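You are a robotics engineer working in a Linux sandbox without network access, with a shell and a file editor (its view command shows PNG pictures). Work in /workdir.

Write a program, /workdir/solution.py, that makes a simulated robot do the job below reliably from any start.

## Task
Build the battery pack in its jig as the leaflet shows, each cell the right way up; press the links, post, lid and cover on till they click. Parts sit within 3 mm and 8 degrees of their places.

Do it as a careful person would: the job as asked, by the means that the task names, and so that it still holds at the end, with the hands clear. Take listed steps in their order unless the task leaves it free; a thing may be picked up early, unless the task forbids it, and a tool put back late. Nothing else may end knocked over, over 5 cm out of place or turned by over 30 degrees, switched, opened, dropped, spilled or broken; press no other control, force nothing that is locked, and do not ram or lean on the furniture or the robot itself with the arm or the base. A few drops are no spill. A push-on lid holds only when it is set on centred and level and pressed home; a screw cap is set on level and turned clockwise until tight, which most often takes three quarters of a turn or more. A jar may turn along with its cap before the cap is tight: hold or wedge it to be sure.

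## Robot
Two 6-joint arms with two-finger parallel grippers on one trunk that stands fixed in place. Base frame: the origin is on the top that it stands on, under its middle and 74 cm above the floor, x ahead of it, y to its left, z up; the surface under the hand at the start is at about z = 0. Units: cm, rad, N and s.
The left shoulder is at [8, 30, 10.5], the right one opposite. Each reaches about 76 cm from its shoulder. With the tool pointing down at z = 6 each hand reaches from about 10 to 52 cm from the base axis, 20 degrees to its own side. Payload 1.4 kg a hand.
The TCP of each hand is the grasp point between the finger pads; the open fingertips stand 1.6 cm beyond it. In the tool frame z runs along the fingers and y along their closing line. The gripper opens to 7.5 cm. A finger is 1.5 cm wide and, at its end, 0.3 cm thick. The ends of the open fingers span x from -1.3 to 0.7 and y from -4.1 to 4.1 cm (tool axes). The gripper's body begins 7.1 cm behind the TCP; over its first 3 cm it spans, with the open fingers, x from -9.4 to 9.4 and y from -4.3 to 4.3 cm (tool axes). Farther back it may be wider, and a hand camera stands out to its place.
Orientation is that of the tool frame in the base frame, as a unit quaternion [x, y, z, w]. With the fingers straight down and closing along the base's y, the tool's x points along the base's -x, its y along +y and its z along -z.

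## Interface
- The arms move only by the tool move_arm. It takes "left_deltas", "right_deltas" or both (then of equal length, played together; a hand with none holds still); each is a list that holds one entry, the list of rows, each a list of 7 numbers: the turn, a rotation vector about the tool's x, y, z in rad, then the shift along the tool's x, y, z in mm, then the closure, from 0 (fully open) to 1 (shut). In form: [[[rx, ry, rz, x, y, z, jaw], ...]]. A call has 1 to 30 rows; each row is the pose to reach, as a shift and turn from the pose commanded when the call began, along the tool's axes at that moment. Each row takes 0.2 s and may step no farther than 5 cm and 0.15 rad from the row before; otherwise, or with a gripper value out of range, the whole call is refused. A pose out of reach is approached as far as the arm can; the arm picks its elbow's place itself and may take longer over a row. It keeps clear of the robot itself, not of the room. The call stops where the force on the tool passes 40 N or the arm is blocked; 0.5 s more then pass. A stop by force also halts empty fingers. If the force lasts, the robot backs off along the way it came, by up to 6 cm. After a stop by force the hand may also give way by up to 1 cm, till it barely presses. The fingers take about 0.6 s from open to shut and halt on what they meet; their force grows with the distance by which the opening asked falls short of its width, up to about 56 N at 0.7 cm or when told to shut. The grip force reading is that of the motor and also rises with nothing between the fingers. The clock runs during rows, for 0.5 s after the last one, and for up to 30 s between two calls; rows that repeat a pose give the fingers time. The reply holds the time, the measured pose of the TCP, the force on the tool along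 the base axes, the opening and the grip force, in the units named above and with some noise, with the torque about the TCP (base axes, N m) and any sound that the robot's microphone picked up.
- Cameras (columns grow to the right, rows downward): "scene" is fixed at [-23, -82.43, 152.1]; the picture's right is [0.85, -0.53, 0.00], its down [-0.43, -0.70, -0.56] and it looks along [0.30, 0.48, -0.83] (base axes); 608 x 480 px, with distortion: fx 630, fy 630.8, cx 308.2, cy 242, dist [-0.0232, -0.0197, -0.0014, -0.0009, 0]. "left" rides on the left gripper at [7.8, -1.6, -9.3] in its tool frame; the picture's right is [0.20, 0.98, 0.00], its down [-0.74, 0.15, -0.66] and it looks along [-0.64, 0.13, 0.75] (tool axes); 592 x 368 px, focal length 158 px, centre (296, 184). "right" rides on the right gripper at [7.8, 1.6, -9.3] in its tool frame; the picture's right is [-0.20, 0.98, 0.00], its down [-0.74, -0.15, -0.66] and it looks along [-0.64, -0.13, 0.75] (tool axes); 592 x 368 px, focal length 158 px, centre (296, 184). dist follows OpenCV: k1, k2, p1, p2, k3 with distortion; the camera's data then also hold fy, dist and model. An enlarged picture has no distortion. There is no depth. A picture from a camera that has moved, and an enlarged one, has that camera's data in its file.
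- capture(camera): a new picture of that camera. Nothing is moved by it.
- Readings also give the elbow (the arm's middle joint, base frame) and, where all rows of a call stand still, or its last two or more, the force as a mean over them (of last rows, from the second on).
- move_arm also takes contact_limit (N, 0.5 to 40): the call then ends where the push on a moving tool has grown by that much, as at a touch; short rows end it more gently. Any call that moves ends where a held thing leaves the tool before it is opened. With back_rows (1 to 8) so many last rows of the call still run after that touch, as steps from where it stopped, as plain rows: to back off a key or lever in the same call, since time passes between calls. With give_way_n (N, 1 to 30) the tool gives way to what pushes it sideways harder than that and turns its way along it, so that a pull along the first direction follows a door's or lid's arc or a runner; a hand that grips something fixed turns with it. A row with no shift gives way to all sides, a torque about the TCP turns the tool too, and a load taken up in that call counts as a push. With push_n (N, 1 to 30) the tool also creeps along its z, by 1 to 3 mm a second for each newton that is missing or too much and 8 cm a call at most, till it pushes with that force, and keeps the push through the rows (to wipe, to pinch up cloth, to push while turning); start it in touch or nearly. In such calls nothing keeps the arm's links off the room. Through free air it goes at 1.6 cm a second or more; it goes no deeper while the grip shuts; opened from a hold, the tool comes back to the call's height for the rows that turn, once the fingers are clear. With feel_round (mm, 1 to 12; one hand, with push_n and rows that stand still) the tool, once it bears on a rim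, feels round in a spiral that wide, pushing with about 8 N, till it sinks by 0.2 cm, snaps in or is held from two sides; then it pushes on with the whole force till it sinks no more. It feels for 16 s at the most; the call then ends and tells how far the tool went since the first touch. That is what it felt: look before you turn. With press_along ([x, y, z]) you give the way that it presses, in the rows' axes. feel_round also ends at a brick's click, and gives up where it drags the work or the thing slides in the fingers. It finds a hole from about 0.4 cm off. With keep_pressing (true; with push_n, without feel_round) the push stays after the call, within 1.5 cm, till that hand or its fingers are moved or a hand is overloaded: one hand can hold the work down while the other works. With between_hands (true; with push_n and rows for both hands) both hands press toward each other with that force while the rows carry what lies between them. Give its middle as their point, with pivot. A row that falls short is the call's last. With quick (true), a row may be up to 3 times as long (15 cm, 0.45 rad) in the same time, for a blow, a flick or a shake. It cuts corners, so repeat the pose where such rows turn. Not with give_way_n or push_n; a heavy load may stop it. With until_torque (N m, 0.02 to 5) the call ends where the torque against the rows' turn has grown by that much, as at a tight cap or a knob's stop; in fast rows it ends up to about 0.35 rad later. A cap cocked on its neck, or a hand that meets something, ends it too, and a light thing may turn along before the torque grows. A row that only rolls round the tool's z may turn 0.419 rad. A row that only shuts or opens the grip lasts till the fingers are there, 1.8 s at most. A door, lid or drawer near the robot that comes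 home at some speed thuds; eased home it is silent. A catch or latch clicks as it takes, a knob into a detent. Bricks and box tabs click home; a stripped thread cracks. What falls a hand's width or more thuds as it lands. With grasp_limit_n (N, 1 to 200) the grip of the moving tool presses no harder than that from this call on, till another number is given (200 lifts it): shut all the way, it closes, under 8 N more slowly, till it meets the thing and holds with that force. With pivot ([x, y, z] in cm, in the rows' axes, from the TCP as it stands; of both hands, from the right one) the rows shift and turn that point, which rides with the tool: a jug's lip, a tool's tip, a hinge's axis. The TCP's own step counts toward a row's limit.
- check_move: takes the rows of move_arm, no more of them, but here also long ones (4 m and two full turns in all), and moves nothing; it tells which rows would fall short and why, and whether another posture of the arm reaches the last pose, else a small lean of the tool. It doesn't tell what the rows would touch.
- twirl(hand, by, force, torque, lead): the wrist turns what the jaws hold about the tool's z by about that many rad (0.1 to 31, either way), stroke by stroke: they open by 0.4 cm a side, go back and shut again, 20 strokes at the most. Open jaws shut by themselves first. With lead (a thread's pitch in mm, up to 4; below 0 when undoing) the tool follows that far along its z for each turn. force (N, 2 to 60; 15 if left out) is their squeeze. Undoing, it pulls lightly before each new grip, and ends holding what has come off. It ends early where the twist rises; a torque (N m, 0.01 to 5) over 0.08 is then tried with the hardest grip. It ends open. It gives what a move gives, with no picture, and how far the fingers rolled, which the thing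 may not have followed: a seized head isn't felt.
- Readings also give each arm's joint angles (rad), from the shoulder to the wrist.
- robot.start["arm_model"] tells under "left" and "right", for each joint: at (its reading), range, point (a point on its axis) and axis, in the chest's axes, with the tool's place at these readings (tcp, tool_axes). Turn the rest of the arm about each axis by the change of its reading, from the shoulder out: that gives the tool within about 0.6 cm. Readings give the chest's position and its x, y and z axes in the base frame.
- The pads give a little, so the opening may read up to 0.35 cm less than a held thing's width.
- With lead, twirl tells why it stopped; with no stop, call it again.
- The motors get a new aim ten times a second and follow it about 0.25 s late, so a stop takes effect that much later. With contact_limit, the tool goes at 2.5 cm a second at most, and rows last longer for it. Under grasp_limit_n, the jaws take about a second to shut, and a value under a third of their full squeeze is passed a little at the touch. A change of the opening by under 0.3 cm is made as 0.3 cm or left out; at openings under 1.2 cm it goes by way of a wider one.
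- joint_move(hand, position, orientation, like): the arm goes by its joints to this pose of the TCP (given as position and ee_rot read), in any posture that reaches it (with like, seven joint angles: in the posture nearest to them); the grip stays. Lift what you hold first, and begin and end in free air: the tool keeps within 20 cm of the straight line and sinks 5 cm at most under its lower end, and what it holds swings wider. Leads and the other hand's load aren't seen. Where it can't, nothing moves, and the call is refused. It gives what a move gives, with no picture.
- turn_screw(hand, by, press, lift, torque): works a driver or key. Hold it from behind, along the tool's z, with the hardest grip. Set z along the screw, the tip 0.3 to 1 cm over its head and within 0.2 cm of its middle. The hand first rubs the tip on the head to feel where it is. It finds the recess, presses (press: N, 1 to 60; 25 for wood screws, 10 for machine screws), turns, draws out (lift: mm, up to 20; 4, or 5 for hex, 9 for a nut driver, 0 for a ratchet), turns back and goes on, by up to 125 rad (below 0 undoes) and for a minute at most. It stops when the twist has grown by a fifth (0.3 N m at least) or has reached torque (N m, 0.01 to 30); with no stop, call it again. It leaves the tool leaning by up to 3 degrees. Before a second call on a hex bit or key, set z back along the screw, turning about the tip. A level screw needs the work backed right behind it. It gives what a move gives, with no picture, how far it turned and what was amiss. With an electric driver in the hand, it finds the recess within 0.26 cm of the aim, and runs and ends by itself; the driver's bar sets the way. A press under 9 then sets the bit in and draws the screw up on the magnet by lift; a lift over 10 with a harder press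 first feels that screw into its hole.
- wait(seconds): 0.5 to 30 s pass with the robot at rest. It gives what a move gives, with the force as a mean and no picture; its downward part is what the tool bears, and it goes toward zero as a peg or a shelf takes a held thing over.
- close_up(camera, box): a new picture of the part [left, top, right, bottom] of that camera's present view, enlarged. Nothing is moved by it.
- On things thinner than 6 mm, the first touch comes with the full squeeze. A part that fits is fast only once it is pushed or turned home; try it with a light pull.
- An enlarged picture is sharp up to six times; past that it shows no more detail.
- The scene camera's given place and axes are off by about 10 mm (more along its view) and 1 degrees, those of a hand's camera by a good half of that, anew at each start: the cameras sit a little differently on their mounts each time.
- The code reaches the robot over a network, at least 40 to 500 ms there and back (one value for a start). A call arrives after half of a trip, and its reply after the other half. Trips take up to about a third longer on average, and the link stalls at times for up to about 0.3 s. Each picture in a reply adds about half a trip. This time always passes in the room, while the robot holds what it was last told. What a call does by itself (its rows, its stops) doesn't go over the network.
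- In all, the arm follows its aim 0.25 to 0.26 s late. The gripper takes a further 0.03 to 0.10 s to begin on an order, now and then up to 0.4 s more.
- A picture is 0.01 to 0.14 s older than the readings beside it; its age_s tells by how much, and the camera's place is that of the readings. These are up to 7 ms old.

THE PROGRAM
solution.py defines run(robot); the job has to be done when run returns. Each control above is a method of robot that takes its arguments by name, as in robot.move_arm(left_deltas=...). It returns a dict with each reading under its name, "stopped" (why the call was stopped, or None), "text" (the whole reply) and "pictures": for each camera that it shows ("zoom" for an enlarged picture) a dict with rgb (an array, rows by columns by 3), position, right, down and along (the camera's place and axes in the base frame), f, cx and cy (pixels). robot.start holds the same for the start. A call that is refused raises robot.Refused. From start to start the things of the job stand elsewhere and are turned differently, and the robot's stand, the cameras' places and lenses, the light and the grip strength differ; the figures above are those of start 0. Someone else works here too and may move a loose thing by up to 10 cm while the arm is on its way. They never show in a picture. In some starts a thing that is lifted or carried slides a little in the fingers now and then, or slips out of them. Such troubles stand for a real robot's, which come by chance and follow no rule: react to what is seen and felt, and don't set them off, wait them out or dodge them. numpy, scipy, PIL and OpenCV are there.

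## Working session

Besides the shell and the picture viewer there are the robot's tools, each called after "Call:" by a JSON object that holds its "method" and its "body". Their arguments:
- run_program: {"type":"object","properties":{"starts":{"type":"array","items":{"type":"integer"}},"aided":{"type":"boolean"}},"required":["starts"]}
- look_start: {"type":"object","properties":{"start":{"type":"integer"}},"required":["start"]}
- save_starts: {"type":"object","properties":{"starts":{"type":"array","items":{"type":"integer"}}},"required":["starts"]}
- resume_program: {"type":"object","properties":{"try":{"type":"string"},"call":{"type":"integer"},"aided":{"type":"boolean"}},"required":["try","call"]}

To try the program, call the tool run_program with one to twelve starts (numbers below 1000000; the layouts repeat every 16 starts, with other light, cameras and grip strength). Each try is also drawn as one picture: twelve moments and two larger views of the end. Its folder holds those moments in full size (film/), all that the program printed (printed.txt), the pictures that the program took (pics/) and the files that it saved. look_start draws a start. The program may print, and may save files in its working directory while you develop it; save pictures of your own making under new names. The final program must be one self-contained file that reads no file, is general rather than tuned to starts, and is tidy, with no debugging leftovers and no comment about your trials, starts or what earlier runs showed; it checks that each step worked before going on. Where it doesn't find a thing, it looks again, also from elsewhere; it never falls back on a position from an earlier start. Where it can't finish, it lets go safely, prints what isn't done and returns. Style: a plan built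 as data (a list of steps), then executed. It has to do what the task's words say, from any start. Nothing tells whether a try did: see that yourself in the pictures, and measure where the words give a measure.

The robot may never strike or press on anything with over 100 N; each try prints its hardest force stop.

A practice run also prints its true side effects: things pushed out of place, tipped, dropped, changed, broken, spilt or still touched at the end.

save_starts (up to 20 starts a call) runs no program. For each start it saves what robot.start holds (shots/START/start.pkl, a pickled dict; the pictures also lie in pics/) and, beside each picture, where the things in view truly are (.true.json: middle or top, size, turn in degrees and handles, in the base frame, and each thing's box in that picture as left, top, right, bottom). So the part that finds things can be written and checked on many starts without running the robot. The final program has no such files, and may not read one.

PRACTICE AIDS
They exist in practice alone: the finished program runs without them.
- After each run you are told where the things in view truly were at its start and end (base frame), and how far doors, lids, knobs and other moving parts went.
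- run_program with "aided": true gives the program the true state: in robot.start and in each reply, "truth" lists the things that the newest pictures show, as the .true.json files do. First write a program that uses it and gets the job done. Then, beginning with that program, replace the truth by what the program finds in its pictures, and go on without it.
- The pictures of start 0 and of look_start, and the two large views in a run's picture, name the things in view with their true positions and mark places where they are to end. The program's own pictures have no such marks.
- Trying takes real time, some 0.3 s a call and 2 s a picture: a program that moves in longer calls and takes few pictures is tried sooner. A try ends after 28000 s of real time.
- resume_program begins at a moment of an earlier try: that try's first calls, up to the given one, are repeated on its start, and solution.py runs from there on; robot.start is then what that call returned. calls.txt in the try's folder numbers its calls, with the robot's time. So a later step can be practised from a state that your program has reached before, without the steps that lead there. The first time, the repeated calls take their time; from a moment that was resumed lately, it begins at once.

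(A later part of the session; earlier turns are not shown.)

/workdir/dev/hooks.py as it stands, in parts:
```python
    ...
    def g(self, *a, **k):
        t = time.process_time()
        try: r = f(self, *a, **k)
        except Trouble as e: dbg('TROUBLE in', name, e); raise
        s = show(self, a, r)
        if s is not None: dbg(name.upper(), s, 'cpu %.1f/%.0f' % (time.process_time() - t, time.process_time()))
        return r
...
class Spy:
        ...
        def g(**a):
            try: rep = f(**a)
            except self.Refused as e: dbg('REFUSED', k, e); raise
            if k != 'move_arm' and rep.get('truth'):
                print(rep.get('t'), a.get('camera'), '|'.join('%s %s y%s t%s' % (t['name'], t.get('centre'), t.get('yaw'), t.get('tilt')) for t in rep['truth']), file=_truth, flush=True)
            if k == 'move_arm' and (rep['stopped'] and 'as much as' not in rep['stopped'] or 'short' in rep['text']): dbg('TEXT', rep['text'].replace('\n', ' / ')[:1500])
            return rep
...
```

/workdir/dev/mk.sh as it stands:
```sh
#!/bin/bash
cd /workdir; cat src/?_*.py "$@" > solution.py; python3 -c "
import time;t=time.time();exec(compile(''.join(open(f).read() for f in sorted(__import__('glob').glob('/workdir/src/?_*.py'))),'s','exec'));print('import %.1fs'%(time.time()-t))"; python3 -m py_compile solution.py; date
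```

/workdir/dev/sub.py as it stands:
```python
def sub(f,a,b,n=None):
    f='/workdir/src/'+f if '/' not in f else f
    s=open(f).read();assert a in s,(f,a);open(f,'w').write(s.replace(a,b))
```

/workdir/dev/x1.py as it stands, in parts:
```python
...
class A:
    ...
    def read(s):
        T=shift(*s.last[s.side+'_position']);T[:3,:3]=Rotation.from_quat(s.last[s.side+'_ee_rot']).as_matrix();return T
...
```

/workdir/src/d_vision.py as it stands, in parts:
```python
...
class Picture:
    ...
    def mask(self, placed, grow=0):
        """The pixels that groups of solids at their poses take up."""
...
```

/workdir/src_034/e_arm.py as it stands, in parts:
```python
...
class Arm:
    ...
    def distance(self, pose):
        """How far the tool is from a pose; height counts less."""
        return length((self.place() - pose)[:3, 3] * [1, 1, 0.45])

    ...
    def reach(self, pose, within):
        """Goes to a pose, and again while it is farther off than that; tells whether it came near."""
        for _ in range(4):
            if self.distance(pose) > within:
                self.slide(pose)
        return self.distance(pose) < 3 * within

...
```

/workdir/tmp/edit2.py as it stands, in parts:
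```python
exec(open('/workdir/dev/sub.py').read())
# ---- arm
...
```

```bash
cd /workdir && grep -h "^TEXT" runs/036_start115/out.txt | head -1 | sed 's/.*chest axes//' | cut -c1-700; grep -h "^TEXT" runs/036_start115/out.txt | head -1 | tr '/' '\n' | grep -i "short\|joint" | cut -c1-400; sed -n 630,642p runs/036_start115/out.txt | grep -v ^TEXT | cut -c1-170; echo; grep -n "^VIEW missing [a-z]\|^NEXT_MOVE\|^EASE.*STUCK\|^ACCOMPLISH\|^RECOVER\|^TEXT" runs/036_start135/out.txt | cut -c1-170 | sed -n 10,75p
```

```text
: [[1.0, 0.0, 0.0], [0.0, 1.0, 0.0], [0.0, 0.0, 1.0]]
 left_joint angles: [-0.553, -0.017, 0.0, 1.663, 1.497, 1.569, 0.002] 
 right_joint angles: [0.878, -0.534, 0.0, 2.578, 0.963, 1.389, -0.822] 
 right hand out of reach, approached as far as the arm can: row 4 (row 4: the arm would meet the robot's body; short by 0.6 cm and 0.0 rad) 
 right joints allow a turn about the tool's z of: [0.0, -0.175] 
INSPECT link 2 cpu 0.6/94
ACCOMPLISH link 2 ============================== cpu 3.3/94
NEXT_MOVE right link (14.71 -20.01 0.02 y9.3 t0.0) w4.4 tool [ 14.74 -20.18   2.  ] tilt 10  drop 0.00 final False cpu 0.1/94
  P r t634.4 n1 [25.59  3.62 13.05] off [-1.16  0.52  3.93] c F [-1. -3. -0.] g2.22 
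  P r t637.9 n14 [ 14.49 -20.46   9.51] off [-2.55 -2.79  5.04] w F [0. 2. 1.] g2.22 
  P r t638.9 n1 [ 14.42 -20.45   9.43] off [-0.43 -1.28  1.57] c F [1. 1. 2.] g5.93 
  M 196 r sensor stand e0.88 p0.85 OK (44.25 -9.53 -0.06 y100.4 t0.0) step [ 0.09 -0.04  0.12  0.99  0.8  -0.73]
VIEW missing  cpu 0.6/95
  M 197 r link e0.97 p0.80 OK (14.64 -19.97 0.10 y9.5 t0.4) step [ 0.36  0.14  0.14 -0.75  0.56  0.84]
  P r t640.9 n2 [ 14.62 -20.09   4.99] off [-0.82  0.52 -0.16] w F [1. 0. 2.] g5.93 
  P r t642.5 n5 [ 14.59 -20.02   2.79] off [-1.02  1.15  7.83] w F [1. 1. 0.] g5.93 

191:ACCOMPLISH plus-up cell 1 ============================== cpu 3.9/36
192:NEXT_MOVE left cell (34.05 27.79 0.29 y0.8 t0.1) w2.2 tool [33.95 27.61  4.97] tilt 12  drop 0.00 final False cpu 0.3/36
204:NEXT_MOVE left cell (34.06 27.87 3.25 y61.2 t0.3) w2.2 tool [29.7   5.11  6.63] tilt 12 (29.73 4.95 0.63 y-84.8 t0.3) drop 1.45 final True cpu 0.1/38
223:ACCOMPLISH plus-up cell 2 ============================== cpu 3.6/40
224:NEXT_MOVE left cell (42.69 21.77 -0.01 y-27.2 t0.0) w2.2 tool [42.7  21.78  4.69] tilt 0  drop 0.00 final False cpu 0.4/40
235:NEXT_MOVE left cell (42.71 21.86 3.06 y62.9 t0.5) w2.2 tool [27.37  2.03  5.38] tilt 1 (27.40 2.02 0.64 y-84.8 t0.2) drop 0.00 final True cpu 0.1/42
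256:ACCOMPLISH plus-up cell 3 ============================== cpu 3.6/43
257:NEXT_MOVE left cell (8.50 19.70 -0.00 y-8.2 t0.1) w2.2 tool [ 8.69 19.25  4.69] tilt 6  drop 0.00 final False cpu 8.6/52
268:VIEW missing cell cpu 3.0/55
274:RECOVER 1
283:NEXT_MOVE left cell (15.85 31.65 0.00 y-3.7 t0.0) w2.2 tool [16.56 32.    4.62] tilt 24  drop 0.00 final False cpu 12.6/70
294:NEXT_MOVE left cell (16.07 31.66 2.85 y25.9 t0.7) w2.2 tool [ 22.79 -12.5    4.53] tilt 25 (23.50 -12.50 0.00 y0.0 t0.0) drop 0.00 final False cpu 13.0/85
302:NEXT_MOVE right cell (23.50 -12.50 0.00 y180.0 t0.0) w2.2 tool [ 23.5 -12.5   4.7] tilt 0  drop 0.00 final False cpu 0.4/86
316:NEXT_MOVE right cell (23.74 -12.51 3.04 y-0.3 t0.5) w2.2 tool [30.19 -0.34  6.91] tilt 0 (30.24 -0.42 0.68 y-84.8 t0.3) drop 1.45 final True cpu 0.2/90
329:EASE cell 2.61 STUCK
333:EASE cell 2.64 STUCK
338:EASE cell 2.62 STUCK
351:ACCOMPLISH plus-up cell 4 ============================== cpu 49.0/92
352:NEXT_MOVE left cell (8.36 19.66 -0.01 y-8.2 t0.1) w2.2 tool [ 8.55 19.21  4.69] tilt 6  drop 0.00 final False cpu 10.5/103
360:NEXT_MOVE left cell (29.09 23.07 4.58 y178.7 t180.0) w2.2 tool [28.44 22.71  4.65] tilt 48  drop 0.00 final False cpu 17.9/123
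370:NEXT_MOVE left cell (29.27 23.15 7.72 y28.6 t177.9) w2.2 tool [19.37 -6.58  1.85] tilt 43 (19.43 -6.65 1.12 y-60.0 t90.0) drop 0.00 final False cpu 22.7/148
378:NEXT_MOVE right cell (19.43 -6.65 1.12 y-60.0 t90.0) w2.2 tool [ 21.53 -10.28   1.99] tilt 30  drop 0.00 final False cpu 0.2/149
392:NEXT_MOVE right cell (19.13 -6.91 4.11 y-61.1 t89.5) w2.2 tool [27.97 -4.26  6.22] tilt 60 (27.91 -3.31 0.65 y-84.8 t0.2) drop 1.45 final True cpu 0.1/152
414:ACCOMPLISH plus-up cell 5 ============================== cpu 61.7/154
415:NEXT_MOVE left cell (34.87 19.35 4.59 y-179.4 t180.0) w2.2 tool [34.87 19.35  4.99] tilt 0  drop 0.00 final False cpu 0.2/154
427:NEXT_MOVE left cell (34.93 19.38 7.58 y120.5 t179.2) w2.2 tool [29.42  7.69  6.82] tilt 1 (29.50 7.68 4.97 y95.2 t179.8) drop 1.45 final True cpu 0.1/156
447:ACCOMPLISH minus-up cell 1 ============================== cpu 3.9/158
448:NEXT_MOVE left cell (33.67 31.88 4.58 y-167.6 t180.0) w2.2 tool [33.64 31.78  4.98] tilt 6  drop 0.00 final False cpu 0.2/158
459:NEXT_MOVE left cell (33.75 31.97 7.64 y-107.8 t179.4) w2.2 tool [27.11  4.92  6.78] tilt 6 (27.14 4.77 4.95 y95.2 t179.8) drop 1.45 final True cpu 0.1/160
478:ACCOMPLISH minus-up cell 2 ============================== cpu 3.2/161
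479:NEXT_MOVE left cell (33.28 36.06 4.58 y174.2 t180.0) w2.2 tool [33.27 35.96  4.98] tilt 6  drop 0.00 final False cpu 0.2/161
491:NEXT_MOVE left cell (33.37 36.21 7.66 y-95.6 t179.0) w2.2 tool [30.04  2.45  6.75] tilt 6 (30.00 2.32 4.98 y95.2 t179.8) drop 1.45 final True cpu 0.1/163
511:ACCOMPLISH minus-up cell 3 ============================== cpu 4.0/165
512:NEXT_MOVE left cell (28.71 27.25 4.58 y-170.3 t180.0) w2.2 tool [28.67 27.15  4.98] tilt 6  drop 0.00 final False cpu 0.2/165
523:NEXT_MOVE left cell (28.63 27.25 7.59 y-110.0 t177.9) w2.2 tool [27.62 -0.51  6.7 ] tilt 7 (27.68 -0.63 4.95 y95.2 t179.8) drop 1.45 final True cpu 0.1/167
547:ACCOMPLISH minus-up cell 4 ============================== cpu 4.1/169
548:NEXT_MOVE NONE cpu 15.4/185
549:NEXT_MOVE NONE cpu 17.9/203
555:NEXT_MOVE NONE cpu 25.4/231
556:NEXT_MOVE NONE cpu 24.8/256
561:NEXT_MOVE left cell (1.21 19.80 -0.01 y-29.0 t0.0) w2.2 tool [ 2.13 19.29  4.44] tilt 42  drop 0.00 final False cpu 21.8/280
573:NEXT_MOVE left cell (1.28 19.58 2.98 y-28.5 t1.2) w2.2 tool [19.36 -6.53  2.05] tilt 48 (21.57 -10.35 1.12 y120.0 t90.0) drop 0.00 final False cpu 26.4/309
581:NEXT_MOVE right cell (21.57 -10.35 1.12 y120.0 t90.0) w2.2 tool [ 21.52 -10.27   1.99] tilt 30  drop 0.00 final False cpu 0.2/311
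596:NEXT_MOVE right cell (21.21 -10.80 4.20 y119.7 t90.3) w2.2 tool [30.62 -3.93  6.59] tilt 59 (30.55 -3.08 4.99 y95.2 t179.7) drop 1.80 final True cpu 0.2/315
617:ACCOMPLISH minus-up cell 5 ============================== cpu 149.2/319
618:NEXT_MOVE left link (11.97 -12.18 0.01 y-5.6 t0.0) w1.6 tool [ 11.89 -12.17   2.  ] tilt 5  drop 0.00 final False cpu 0.2/319
629:NEXT_MOVE left link (11.99 -12.34 3.02 y-5.6 t0.4) w1.6 tool [29.96  3.71  6.89] tilt 6 (29.97 3.66 4.97 y-84.7 t0.2) drop 0.00 final True cpu 0.0/322
652:ACCOMPLISH link 1 ============================== cpu 6.2/325
653:NEXT_MOVE right link (29.50 -12.71 0.00 y-71.2 t0.1) w1.6 tool [ 29.52 -12.79   2.  ] tilt 5  drop 0.00 final False cpu 0.1/325
666:NEXT_MOVE right link (29.67 -12.51 3.09 y109.2 t0.6) w1.6 tool [27.41  3.35  6.88] tilt 5 (27.40 3.40 4.94 y-84.7 t0.2) drop 0.00 final True cpu 0.0/328
689:ACCOMPLISH link 2 ============================== cpu 6.6/331
690:NEXT_MOVE right link (32.23 -24.27 0.01 y14.4 t0.0) w1.6 tool [ 32.15 -24.29   2.  ] tilt 5  drop 0.00 final False cpu 0.1/331
702:NEXT_MOVE right link (32.45 -24.30 3.12 y14.3 t0.4) w1.6 tool [30.46 -1.95  6.79] tilt 5 (30.45 -1.74 4.97 y-84.7 t0.3) drop 0.00 final True cpu 0.0/334
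724:ACCOMPLISH link 3 ============================== cpu 5.2/336
725:NEXT_MOVE left link (11.20 -0.06 0.00 y75.5 t0.0) w4.4 tool [11.69 -0.19  1.99] tilt 30  drop 0.00 final False cpu 6.0/343
739:NEXT_MOVE left link (11.16 0.03 3.02 y-104.4 t0.4) w4.4 tool [37.67  1.78  1.88] tilt 30 (37.50 1.50 0.00 y150.0 t0.0) drop 0.00 final False cpu 7.1/353
747:NEXT_MOVE right link (37.50 1.50 0.00 y-30.0 t0.0) w1.6 tool [37.5  1.5  2. ] tilt 0  drop 0.00 final False cpu 0.0/354
761:NEXT_MOVE right link (37.65 1.24 2.93 y149.9 t0.8) w1.6 tool [27.89 -1.96  6.95] tilt 0 (27.88 -1.97 4.94 y-84.7 t0.2) drop 0.00 final True cpu 0.0/357
782:ACCOMPLISH link 4 ============================== cpu 23.5/360
783:NEXT_MOVE right post (18.88 -29.04 1.01 y-63.2 t90.0) w2.6 tool [ 20.64 -32.52   2.12] tilt 30  drop 0.00 final False cpu 0.1/360
796:NEXT_MOVE right post (18.99 -29.25 3.83 y-63.4 t88.7) w2.6 tool [28.37  6.54  8.78] tilt 59 (28.28 7.54 4.98 y-84.7 t0.2) drop 0.00 final True cpu 0.0/363
828:ACCOMPLISH terminal post ============================== cpu 10.3/370
829:NEXT_MOVE right lid (49.06 -30.25 -0.01 y141.4 t0.0) w5.8 tool [ 48.92 -30.14   3.18] tilt 10  drop 0.00 final False cpu 0.0/370
842:NEXT_MOVE right lid (49.42 -30.31 2.90 y141.6 t0.4) w5.8 tool [28.78  2.02  5.98] tilt 10 (28.78 2.21 2.78 y-84.7 t0.3) drop 0.00 final True cpu 0.0/374
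872:ACCOMPLISH lid ============================== cpu 5.8/376
873:NEXT_MOVE right cover (35.94 -36.93 -0.00 y43.0 t0.0) w3.1 tool [ 35.69 -37.16   2.24] tilt 20  drop 0.00 final False cpu 0.0/376
```

```bash
cd /workdir && grep -n "^VIEW missing [a-z]" runs/036_start129/out.txt | cut -c1-100 | head -30;  sed -n '/ACCOMPLISH link 4/,/ACCOMPLISH terminal/p' runs/036_start129/out.txt | grep "^VIEW missing [a-z]\|^NEXT_MOVE\|^EASE.*STUCK\|^ACCOMPLISH\|^RECOVER\|^TEXT" | cut -c1-170; grep "^VIEW missing [a-z]" runs/036_start114/out.txt | cut -c1-100 | tail -8
```

```text
40:VIEW missing rack sensor stand cell cell cell cell cell cell cell cell cell sensor cpu 9.2/11
60:VIEW missing rack sensor stand cell cell cell cell cell cell cell cell cell sensor cpu 5.3/16
66:VIEW missing rack cell cell cell cell cell cell cell cell cell cpu 1.4/18
69:VIEW missing rack cell cell cell cell cell cell cell cell cell cpu 0.4/18
94:VIEW missing rack cell cell cell cell cpu 5.8/25
113:VIEW missing cell cpu 6.4/31
132:VIEW missing cell cpu 4.5/36
139:VIEW missing cell cpu 1.7/37
144:VIEW missing cell cpu 1.3/39
148:VIEW missing cell cpu 1.0/40
151:VIEW missing cell cpu 0.5/41
153:VIEW missing cell cpu 0.2/41
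155:VIEW missing cell cpu 0.9/42
159:VIEW missing cell cpu 1.5/44
162:VIEW missing cell cpu 1.0/46
164:VIEW missing cell cpu 0.5/46
169:VIEW missing cell cpu 1.0/48
176:VIEW missing cell cpu 1.6/50
179:VIEW missing cell cpu 0.5/50
181:VIEW missing cell cpu 0.3/51
188:VIEW missing cell cpu 2.2/53
ACCOMPLISH link 4 ============================== cpu 5.8/147
NEXT_MOVE right post (10.22 -16.20 1.00 y-164.9 t90.0) w4.4 tool [  9.9  -16.28   2.24] tilt 10  drop 0.00 final False cpu 12.1/159
NEXT_MOVE NONE cpu 22.5/184
NEXT_MOVE NONE cpu 21.7/206
NEXT_MOVE right post (10.28 -16.26 1.01 y-165.1 t89.9) w4.4 tool [  9.8  -16.38   2.26] tilt 0  drop 0.00 final False cpu 11.5/221
NEXT_MOVE right post (10.24 -16.12 3.96 y-165.5 t89.9) w4.4 tool [18.58 -2.93  2.32] tilt 0 (18.35 -2.51 1.01 y-60.0 t90.0) drop 0.00 final False cpu 11.5/236
NEXT_MOVE right post (18.35 -2.51 1.01 y-60.0 t90.0) w2.6 tool [20.3  -5.88  2.13] tilt 30  drop 0.00 final False cpu 0.0/237
NEXT_MOVE right post (18.41 -2.35 4.16 y-59.9 t91.3) w2.6 tool [26.98  6.22  8.75] tilt 61 (26.76 7.21 4.84 y-77.4 t0.1) drop 0.00 final True cpu 0.0/241
ACCOMPLISH terminal post ============================== cpu 101.0/248
VIEW missing link cpu 3.8/22
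VIEW missing link cpu 1.1/23
VIEW missing link cpu 1.0/24
VIEW missing link cpu 1.4/26
VIEW missing link cpu 1.4/28
VIEW missing link cpu 0.4/28
VIEW missing link cpu 0.3/29
VIEW missing link cpu 0.9/30
```

```bash
cd /workdir && python3 - <<'E'
import glob,re,numpy as np
D=[]
pat=re.compile(r'  P (.) t\S+ n(\d+) \[(.*?)\] off \[(.*?)\] (.) F \[.*?\] g(\S+)')
for d in sorted(glob.glob('runs/03[3456]_*')):
    prev=None
    for l in open(d+'/out.txt'):
        m=pat.match(l)
        if not m: continue
        cur=(m[1],int(m[2]),np.array(m[3].split(),float),np.array(m[4].split(),float),m[5],float(m[6]))
        if prev and cur[4]=='c' and prev[4]=='w' and cur[1]==1 and prev[5]-cur[5]>1.2 and cur[2][2]<6 and prev[0]==cur[0] and abs(cur[2][2]-prev[2][2])<.5:
            D.append((np.linalg.norm(prev[3]*[1,1,.45])/10,d[5:],prev[3],cur[5]))
        prev=cur
D.sort(key=lambda x:-x[0]);print(len(D))
for x in D[:14]: print('%.2f'%x[0],*x[1:])
E
```

```text
999
0.38 036_start115 [-1.23  1.04  7.73] 0.0
0.38 033_start74 [ 1.38 -2.54  5.49] 3.04
0.34 035_start99 [-0.27  0.65  7.45] 0.0
0.31 036_start115 [ 1.41 -2.73 -0.84] 3.04
0.22 033_start72 [1.17 1.39 2.66] 3.08
0.22 033_start77 [-0.56 -1.91 -1.81] 2.11
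0.21 034_start92 [-0.18 -2.09 -0.13] 1.49
0.21 034_start83 [1.88 0.18 1.87] 3.08
0.19 035_start97 [-1.19 -0.41 -3.2 ] 2.13
0.16 035_start99 [-0.92 -1.26 -1.16] 3.11
0.16 034_start89 [0.13 1.54 1.21] 5.52
0.16 033_start67 [ 1.25 -1.02 -0.55] 3.07
0.16 033_start65 [0.17 1.35 1.88] 2.11
0.16 033_start66 [-1.27  0.09 -2.16] 1.52
```

```bash
cd /workdir && python3 - <<'E'
exec(open('dev/sub.py').read())
sub('src/e_arm.py','return self.distance(pose) < 3 * within','return self.distance(pose) < 2 * within')
E
ls; ls tmp | head -80 | tr '\n' ' '; echo; ls runs/036_start112/pics | head -12 | tr '\n' ' '; cat dev/chk.py
```

```text
__pycache__
dev
exp
pics
runs
shots
solution.py
src
src_034
start0
tmp
tools.py
a.png b.png c.png cal10.npy cal10_.npy cal10_b.npy cal10_g.npy cal10_gb.npy cal10_gsb.npy cal10_s.npy calx.npy edit1.py edit2.py f1.pkl f1.py f2.py f3.py fix.py g0.png g1.png g2.png g3.png k1.py k2.py k3.py k4.py lin.pkl mounts.pkl o1.txt obs10.pkl obs10b.pkl p1.py p2.py p3.py p4.py p_a.txt p_b.txt postpics.pkl postviews.pkl resume.py s1.py s2.py src_before_028 src_before_032 t1.py t2.py t3.py t4.py t5.py t6.py t7.py t8.py t9.py x5.py x6.py x7.py x8.py 
000_left.json 000_left.png 000_right.json 000_right.png 000_scene.json 000_scene.png 003_right.json 003_right.png 004_zoom.json 004_zoom.png 009_right.json 009_right.png """chk.py RUN... : last logged truth of all parts against their seats"""
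import sys,re,math,numpy as np
HOLES=[((c-2)*2.7,r*1.3) for c in range(5) for r in (1,-1)]
PLUS=[h for n,h in enumerate(HOLES) if n%4 in (1,2)]
SEATS=[('green cell',h,2.9,0 if h in PLUS else 180) for h in HOLES]+[('cell link',f,5.5,0) for f in [(-1.35,1.3),(-1.35,-1.3),(4.05,1.3),(4.05,-1.3)]]+[('heat sensor',(1.35,0),3.7,0),('terminal post',(-5.4,0),7.3,0),('pack lid',(0,0),4.6,0),('contact cover',(-5.4,0),8.8,0)]
for run in sys.argv[1:]:
    rows=[[(m[0].strip(),np.array(eval(m[1])),m[2],m[3]) for m in re.findall(r'(?:^\S+ \S+ |\|)([^\[|]+)(\[[^\]]*\]) y(\S+) t([^|\s]+)',l)] for l in open(run+'/truth.txt')]
    base=[t for r in rows for t in r if t[0]=='pack base'][-1];a=math.radians(float(base[2]));R=np.array([[math.cos(a),-math.sin(a)],[math.sin(a),math.cos(a)]]);o=base[1][:2]+R@[0.375,0]
    bad=[];worst=0
    for name,h,z,tilt in SEATS:
        p=np.r_[o+R@h,z];c=[t for r in rows for t in r if t[0]==name and np.linalg.norm(t[1][:2]-p[:2])<1.0]
        if not c:
            if name not in ('terminal post','pack lid','contact cover'): bad.append(name+' unseen')
            continue
        t=c[-1];d=np.linalg.norm(t[1]-p);worst=max(worst,d)
        if d>.25 or abs(float(t[3])-tilt)>4: bad.append('%s d%.2f z%.1f t%s'%(name,d,t[1][2],t[3]))
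    print(run[-12:],'base',base[1],base[2],base[3],'worst %.2f'%worst,bad or 'ALL OK')
```

```bash
cd /workdir && python3 - <<'E'
import glob,cv2,numpy as np
out=[]
for d in ['036_start112','036_start129','036_start114','036_start101','036_start122','036_start111']:
    best=None
    for f in glob.glob('runs/%s/pics/*.png'%d):
        if 'scene' in f: continue
        im=cv2.imread(f); g=im.min(2); m=(g>0.8*np.percentile(g,99.5))&(g>140)
        m=cv2.morphologyEx(m.astype(np.uint8),cv2.MORPH_CLOSE,np.ones((15,15),np.uint8))
        n,lab,st,_=cv2.connectedComponentsWithStats(m)
        if n<2: continue
        k=1+st[1:,4].argmax(); x,y,w,h,a=st[k]
        inside=(x>2)+(y>2)+(x+w<590)+(y+h<366)
        s=a*(1 if inside==4 else .25)
        if best is None or s>best[0]: best=(s,f,(x,y,w,h))
    im=cv2.imread(best[1]);x,y,w,h=best[2];c=im[y:y+h,x:x+w];k=min(640/w,420/h);c=cv2.resize(c,None,fx=k,fy=k,interpolation=cv2.INTER_CUBIC)[::-1,::-1]
    t=np.zeros((430,650,3),np.uint8);t[:c.shape[0],:c.shape[1]]=c;out.append(t);print(best)
cv2.imwrite('tmp/a.png',np.vstack([np.hstack(out[i:i+2]) for i in (0,2,4)]))
E
```

```text
(np.float64(13720.5), 'runs/036_start112/pics/665_zoom.png', (np.int32(0), np.int32(142), np.int32(384), np.int32(226)))
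(np.float64(13026.25), 'runs/036_start129/pics/677_zoom.png', (np.int32(0), np.int32(128), np.int32(342), np.int32(240)))
(np.float64(14075.5), 'runs/036_start114/pics/633_zoom.png', (np.int32(0), np.int32(135), np.int32(409), np.int32(233)))
(np.float64(12457.25), 'runs/036_start101/pics/195_left.png', (np.int32(0), np.int32(10), np.int32(236), np.int32(358)))
(np.float64(13450.0), 'runs/036_start122/pics/589_zoom.png', (np.int32(0), np.int32(141), np.int32(489), np.int32(227)))
(np.float64(12512.5), 'runs/036_start111/pics/227_left.png', (np.int32(0), np.int32(0), np.int32(248), np.int32(368)))
```

View /workdir/tmp/a.png

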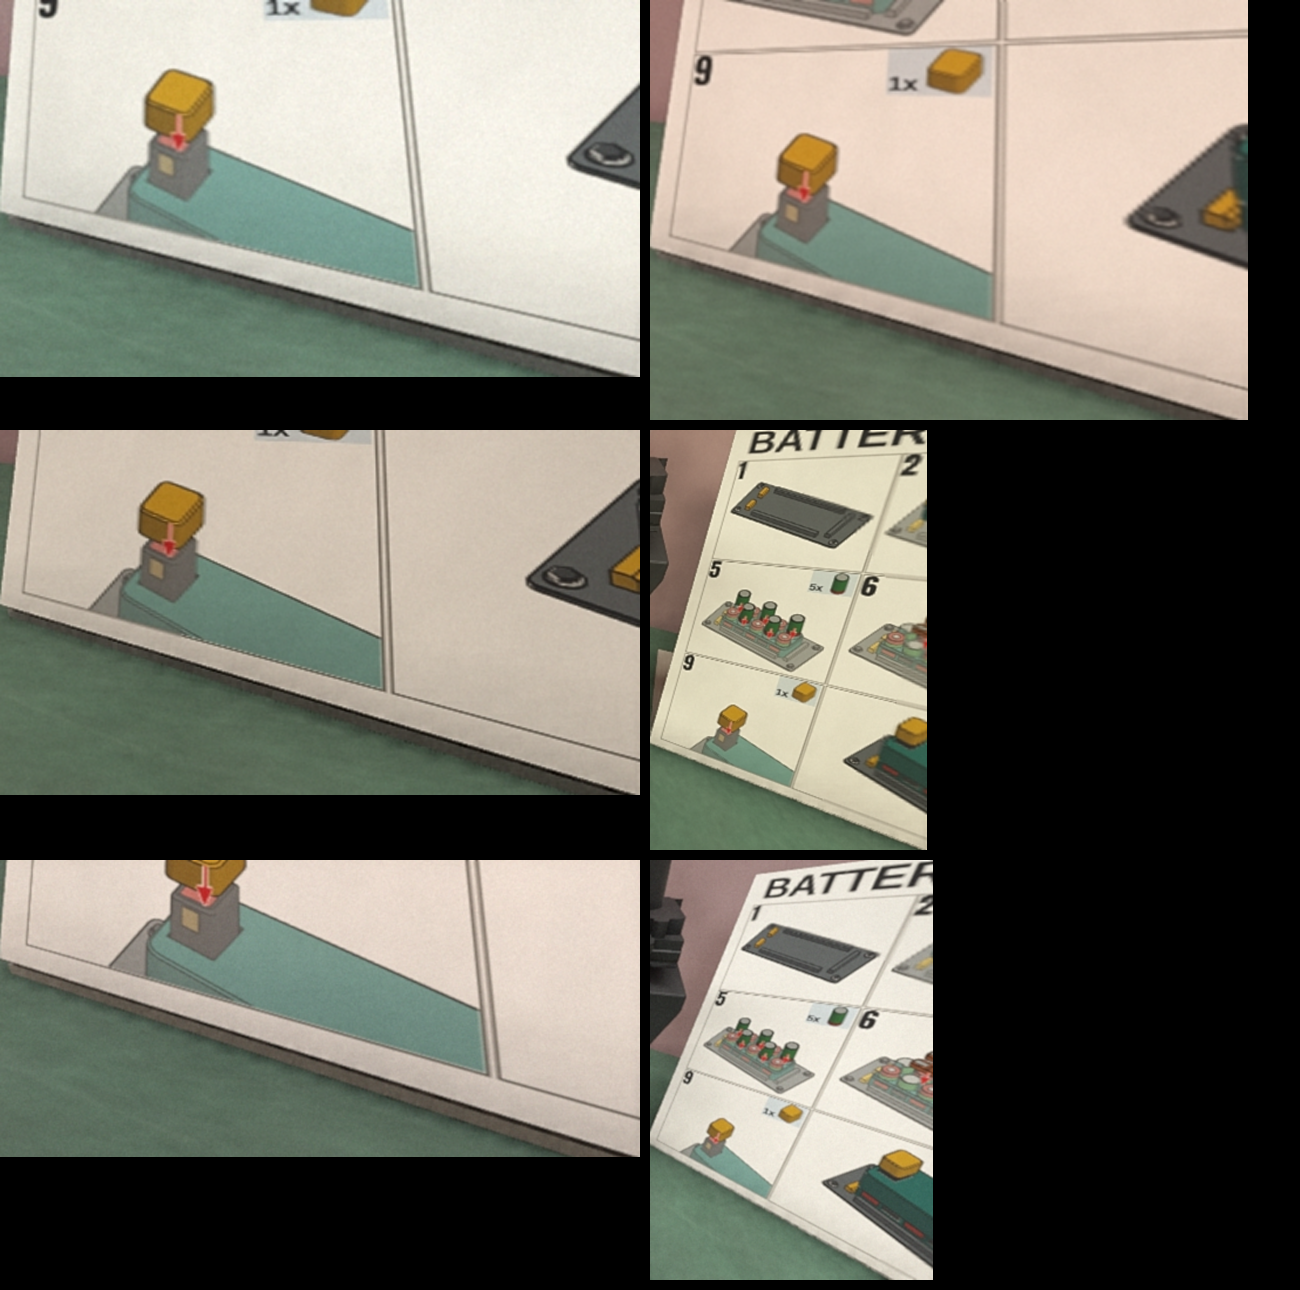

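```bash
cd /workdir && cat > dev/leaf.py <<'E'
import glob,cv2,numpy as np,re
ref=cv2.imread('runs/036_start101/pics/195_left.png')[::-1,::-1].copy()
k=420/358;x0,y0=592-236,0
# corners of panel 5 in the montage -> reference
P=(np.float32([[707,560],[860,572],[832,680],[682,652]])-[650,430])/k+[x0,y0]
Q=np.float32([[20,20],[320,20],[320,300],[20,300]])
H0=cv2.getPerspectiveTransform(np.float32(P),Q)
sift=cv2.SIFT_create(1500);mask=np.zeros(ref.shape[:2],np.uint8);mask[:,x0:]=1
kr,dr=sift.detectAndCompute(ref,mask);bf=cv2.BFMatcher()
runs={}
for d in sorted(glob.glob('runs/03[3-6]_start*')): runs.setdefault(int(d.split('start')[1])%16,[]).append(d)
out=[]
for lay in range(16):
    best=None
    for d in runs[lay][-2:]:
      for f in glob.glob(d+'/pics/*_left.png')+glob.glob(d+'/pics/*_right.png'):
        im=cv2.imread(f)
        if (im.min(2)>150).mean()<.04: continue
        kp,de=sift.detectAndCompute(im,None)
        if de is None or len(kp)<10: continue
        m=[a for a,b in bf.knnMatch(de,dr,k=2) if a.distance<.75*b.distance]
        if len(m)<15: continue
        H,inl=cv2.findHomography(np.float32([kp[a.queryIdx].pt for a in m]),np.float32([kr[a.trainIdx].pt for a in m]),cv2.RANSAC,2.5)
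        if H is None or inl.sum()<15: continue
        c=cv2.perspectiveTransform(np.float32(P)[None],np.linalg.inv(H))[0]
        if c.min()<0 or c[:,0].max()>592 or c[:,1].max()>368: continue
        s=abs(cv2.contourArea(c))*min(inl.sum(),40)
        if best is None or s>best[0]: best=(s,f,H)
    t=np.zeros((310,330,3),np.uint8)
    if best: t=cv2.warpPerspective(cv2.imread(best[1]),H0@best[2],(330,310),flags=cv2.INTER_CUBIC)
    cv2.putText(t,'layout %d'%lay,(30,295),0,.6,(0,0,200),2);out.append(t)
cv2.imwrite('tmp/a.png',np.vstack([np.hstack(out[i:i+4]) for i in range(0,16,4)]))
E
time python3 dev/leaf.py
```

```text
real	2m31.320s
user	3m6.444s
sys	0m15.777s
```

View /workdir/tmp/a.png

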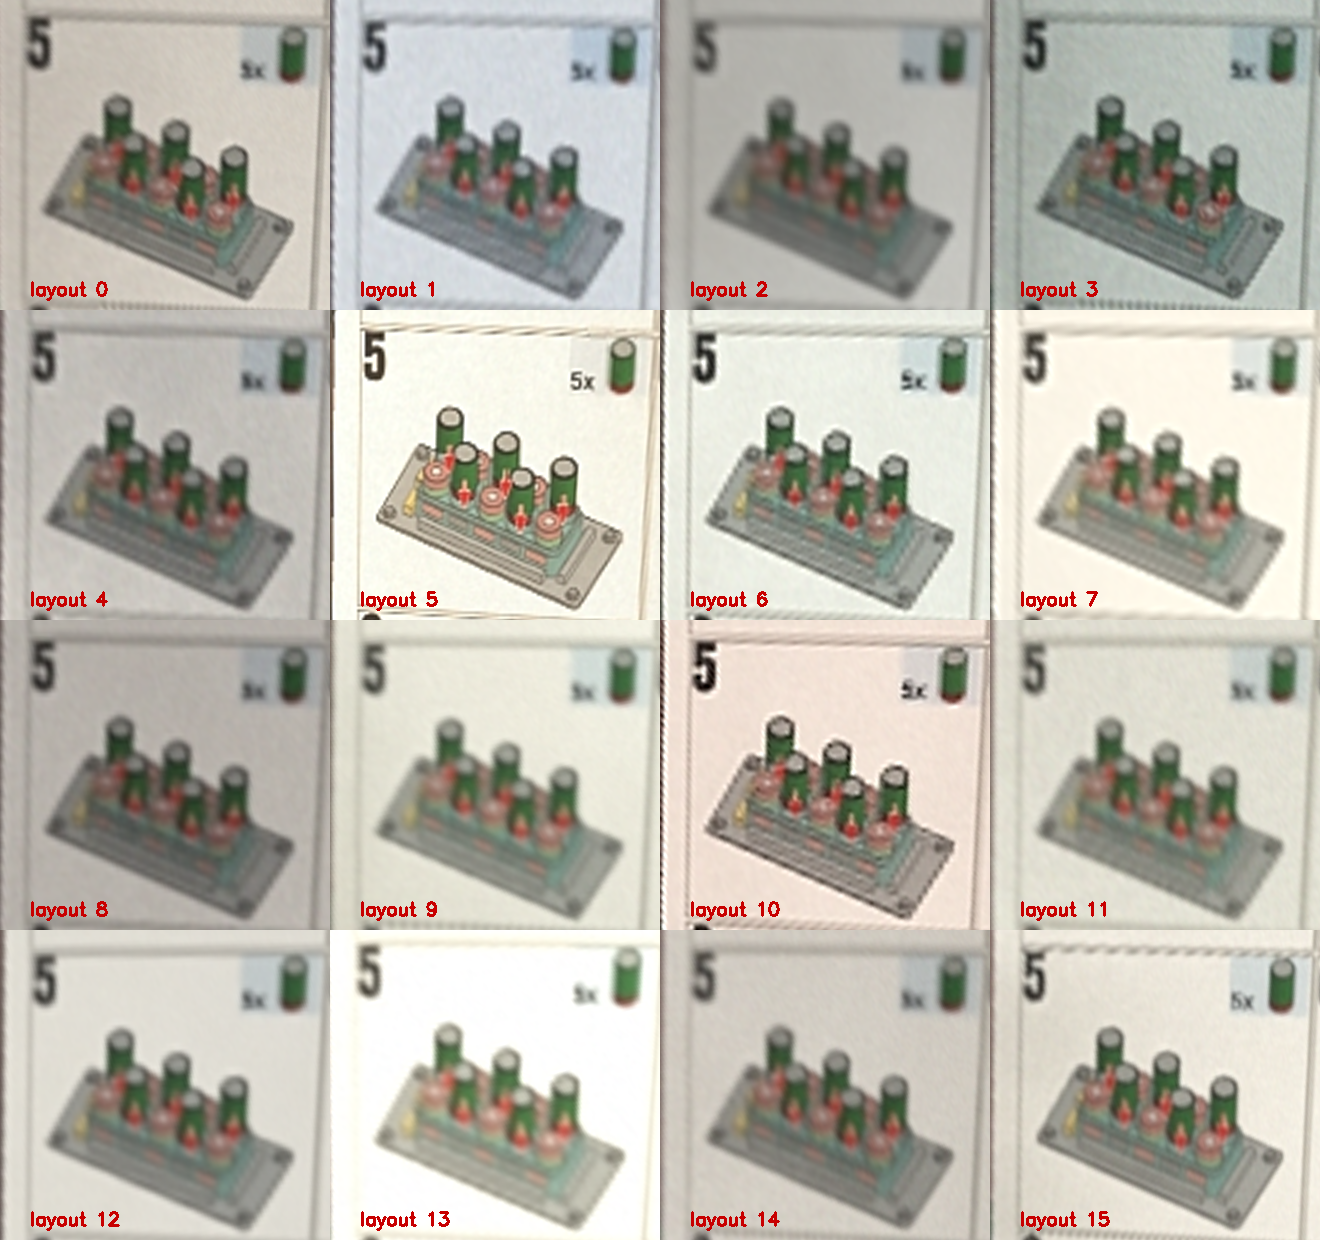

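```bash
cd /workdir && dev/mk.sh && wc solution.py && awk 'length>125' solution.py | wc -l; awk '{ if (length>m) m=length } END {print m}' solution.py; grep -n -i "truth\|debug\|dbg\|pickle\|open(\|imwrite\|aided\|todo\|layout" solution.py; grep -n "print(" solution.py; python3 - <<'E'
import ast,re,collections
src=open('/workdir/solution.py').read();t=ast.parse(src)
names=collections.Counter(re.findall(r'[A-Za-z_]\w*',src))
defs=set()
for n in ast.walk(t):
    if isinstance(n,(ast.FunctionDef,ast.ClassDef)): defs.add(n.name)
    if isinstance(n,ast.Name) and isinstance(n.ctx,ast.Store): defs.add(n.id)
    if isinstance(n,ast.Attribute) and isinstance(n.ctx,ast.Store): defs.add(n.attr)
    if isinstance(n,ast.arg): defs.add(n.arg)
print('used once:',[d for d in defs if names[d]<2])
for f in ast.walk(t):
    if isinstance(f,ast.FunctionDef):
        st={n.id for n in ast.walk(f) if isinstance(n,ast.Name) and isinstance(n.ctx,ast.Store)}|{a.arg for a in f.args.args}
        ld={n.id for n in ast.walk(f) if isinstance(n,ast.Name) and isinstance(n.ctx,ast.Load)}
        u=st-ld-{'_','self'}
        if u: print(f.name,u)
top={n.name for n in t.body if isinstance(n,(ast.FunctionDef,ast.ClassDef))}
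for f in ast.walk(t):
    if isinstance(f,ast.FunctionDef):
        st={n.id for n in ast.walk(f) if isinstance(n,ast.Name) and isinstance(n.ctx,ast.Store)}|{a.arg for a in f.args.args}
        if st&top: print('shadows',f.name,st&top)
E
awk 'length>120 {print FNR": "length}' solution.py | tr '\n' ' '
```

```text
import 1.7s
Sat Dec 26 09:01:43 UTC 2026
 1952 11700 97324 solution.py
5
131
1905:                print(f"{step.name}: {trouble}")
1951:        print(f"Stopped: {trouble}. Not done: {', '.join(step.name for step in to_do)}.")
used once: ['run', 'squared']
blobs {'count'}
shadows shift {'offset'}
shadows view {'distances'}
399: 122 457: 124 459: 122 785: 123 1118: 130 1140: 123 1170: 124 1304: 123 1306: 122 1448: 121 1563: 130 1579: 122 1614: 131 1699: 129 1823: 127 1862: 122 
```

```bash
cd /workdir && awk 'length>120 {print FILENAME":"FNR": "$0}' src/*.py
```

```text
src/c_parts.py:108:     return [Grasp(spin(Z, turn) @ shift(x, 0, z) @ flip @ spin(Y, math.radians(lean)) @ DOWN @ shift(z=-1.0), width, cost)
src/c_parts.py:166: CELL = Kind("cell", cell_shape(), ("green", "red"), count=10, rests=(EYE, FLIPPED, ON_SIDES[0]), twins=12, parks=2, grasps=(
src/c_parts.py:168:     + grasps(2.2, [0], [(0.38, 3.7, 0.8)], range(0, 49, 6)) + grasps(2.2, [0], [(-0.38, 0.6, 0.8)], range(0, 49, 6), True)
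src/e_arm.py:126:         return any(self.slide(pose, contact_limit=limit) or self.place()[Z, 3] - pose[Z, 3] < 0.4 for limit in (9, 12, 15))
src/f_sight.py:221:         picture = picture.without([(shape.solids, pose) for shape, pose in self.placed(arm, self.known()) if shape is kind.shape])
src/f_sight.py:243:         """Takes a thing to be loose, and about at this pose. A round one that lies askew is rolled till its y is level."""
src/f_sight.py:273:         best = max((one for one in tried if one.good), key=lambda one: one.merit + 0.1 * (one.guess is hunch), default=None)
src/g_ground.py:74:     rings = np.concatenate([low + shares * (high - low) for low, high in (one.outlines for one in finger_solids(1, -6.3))])
src/g_ground.py:76:         rings[:, side] + share * (rings[:, side + 1] - rings[:, side]) for side in (0, 2) for share in (0.25, 0.5, 0.75)])
src/h_planner.py:96:         costs[some] = (np.where((under > -0.1) & (aside > -self.slack) & (self.relief.room(body, NEAR) > 0.8), 0, np.inf)
src/h_planner.py:211:             [first, tucked(arm, heading_of(arm, first)), tucked(arm, heading_of(arm, last)), last] for first, last in routes[1:3]]
src/i_skills.py:11: PECKS = [(0, 0), (0, 0), (0.17, 0), (-0.17, 0), (0, 0.17), (0, -0.17), (0.2, 0.2), (-0.2, -0.2), (0.2, -0.2), (-0.2, 0.2)]
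src/i_skills.py:46:         standing = [thing for thing in self.known() if not isinstance(thing.holder, Arm) and not (thing is wanted and thing.askew)]
src/i_skills.py:131:         if length(step[:3]) > 0.4 or length(step[3:]) > 3 or not self.planner(thing).fits(arm, tool, grasp.width + OPEN_TO_TAKE):
src/i_skills.py:255:         """The things that could serve for a step: the one in hand, else one that is in the seat's way, else all loose ones."""
src/i_skills.py:294:             if thing.loose and not step.clicks and alike(step.kind, thing.place(), holder.place() @ step.seat, 0.27, 0.3):
```

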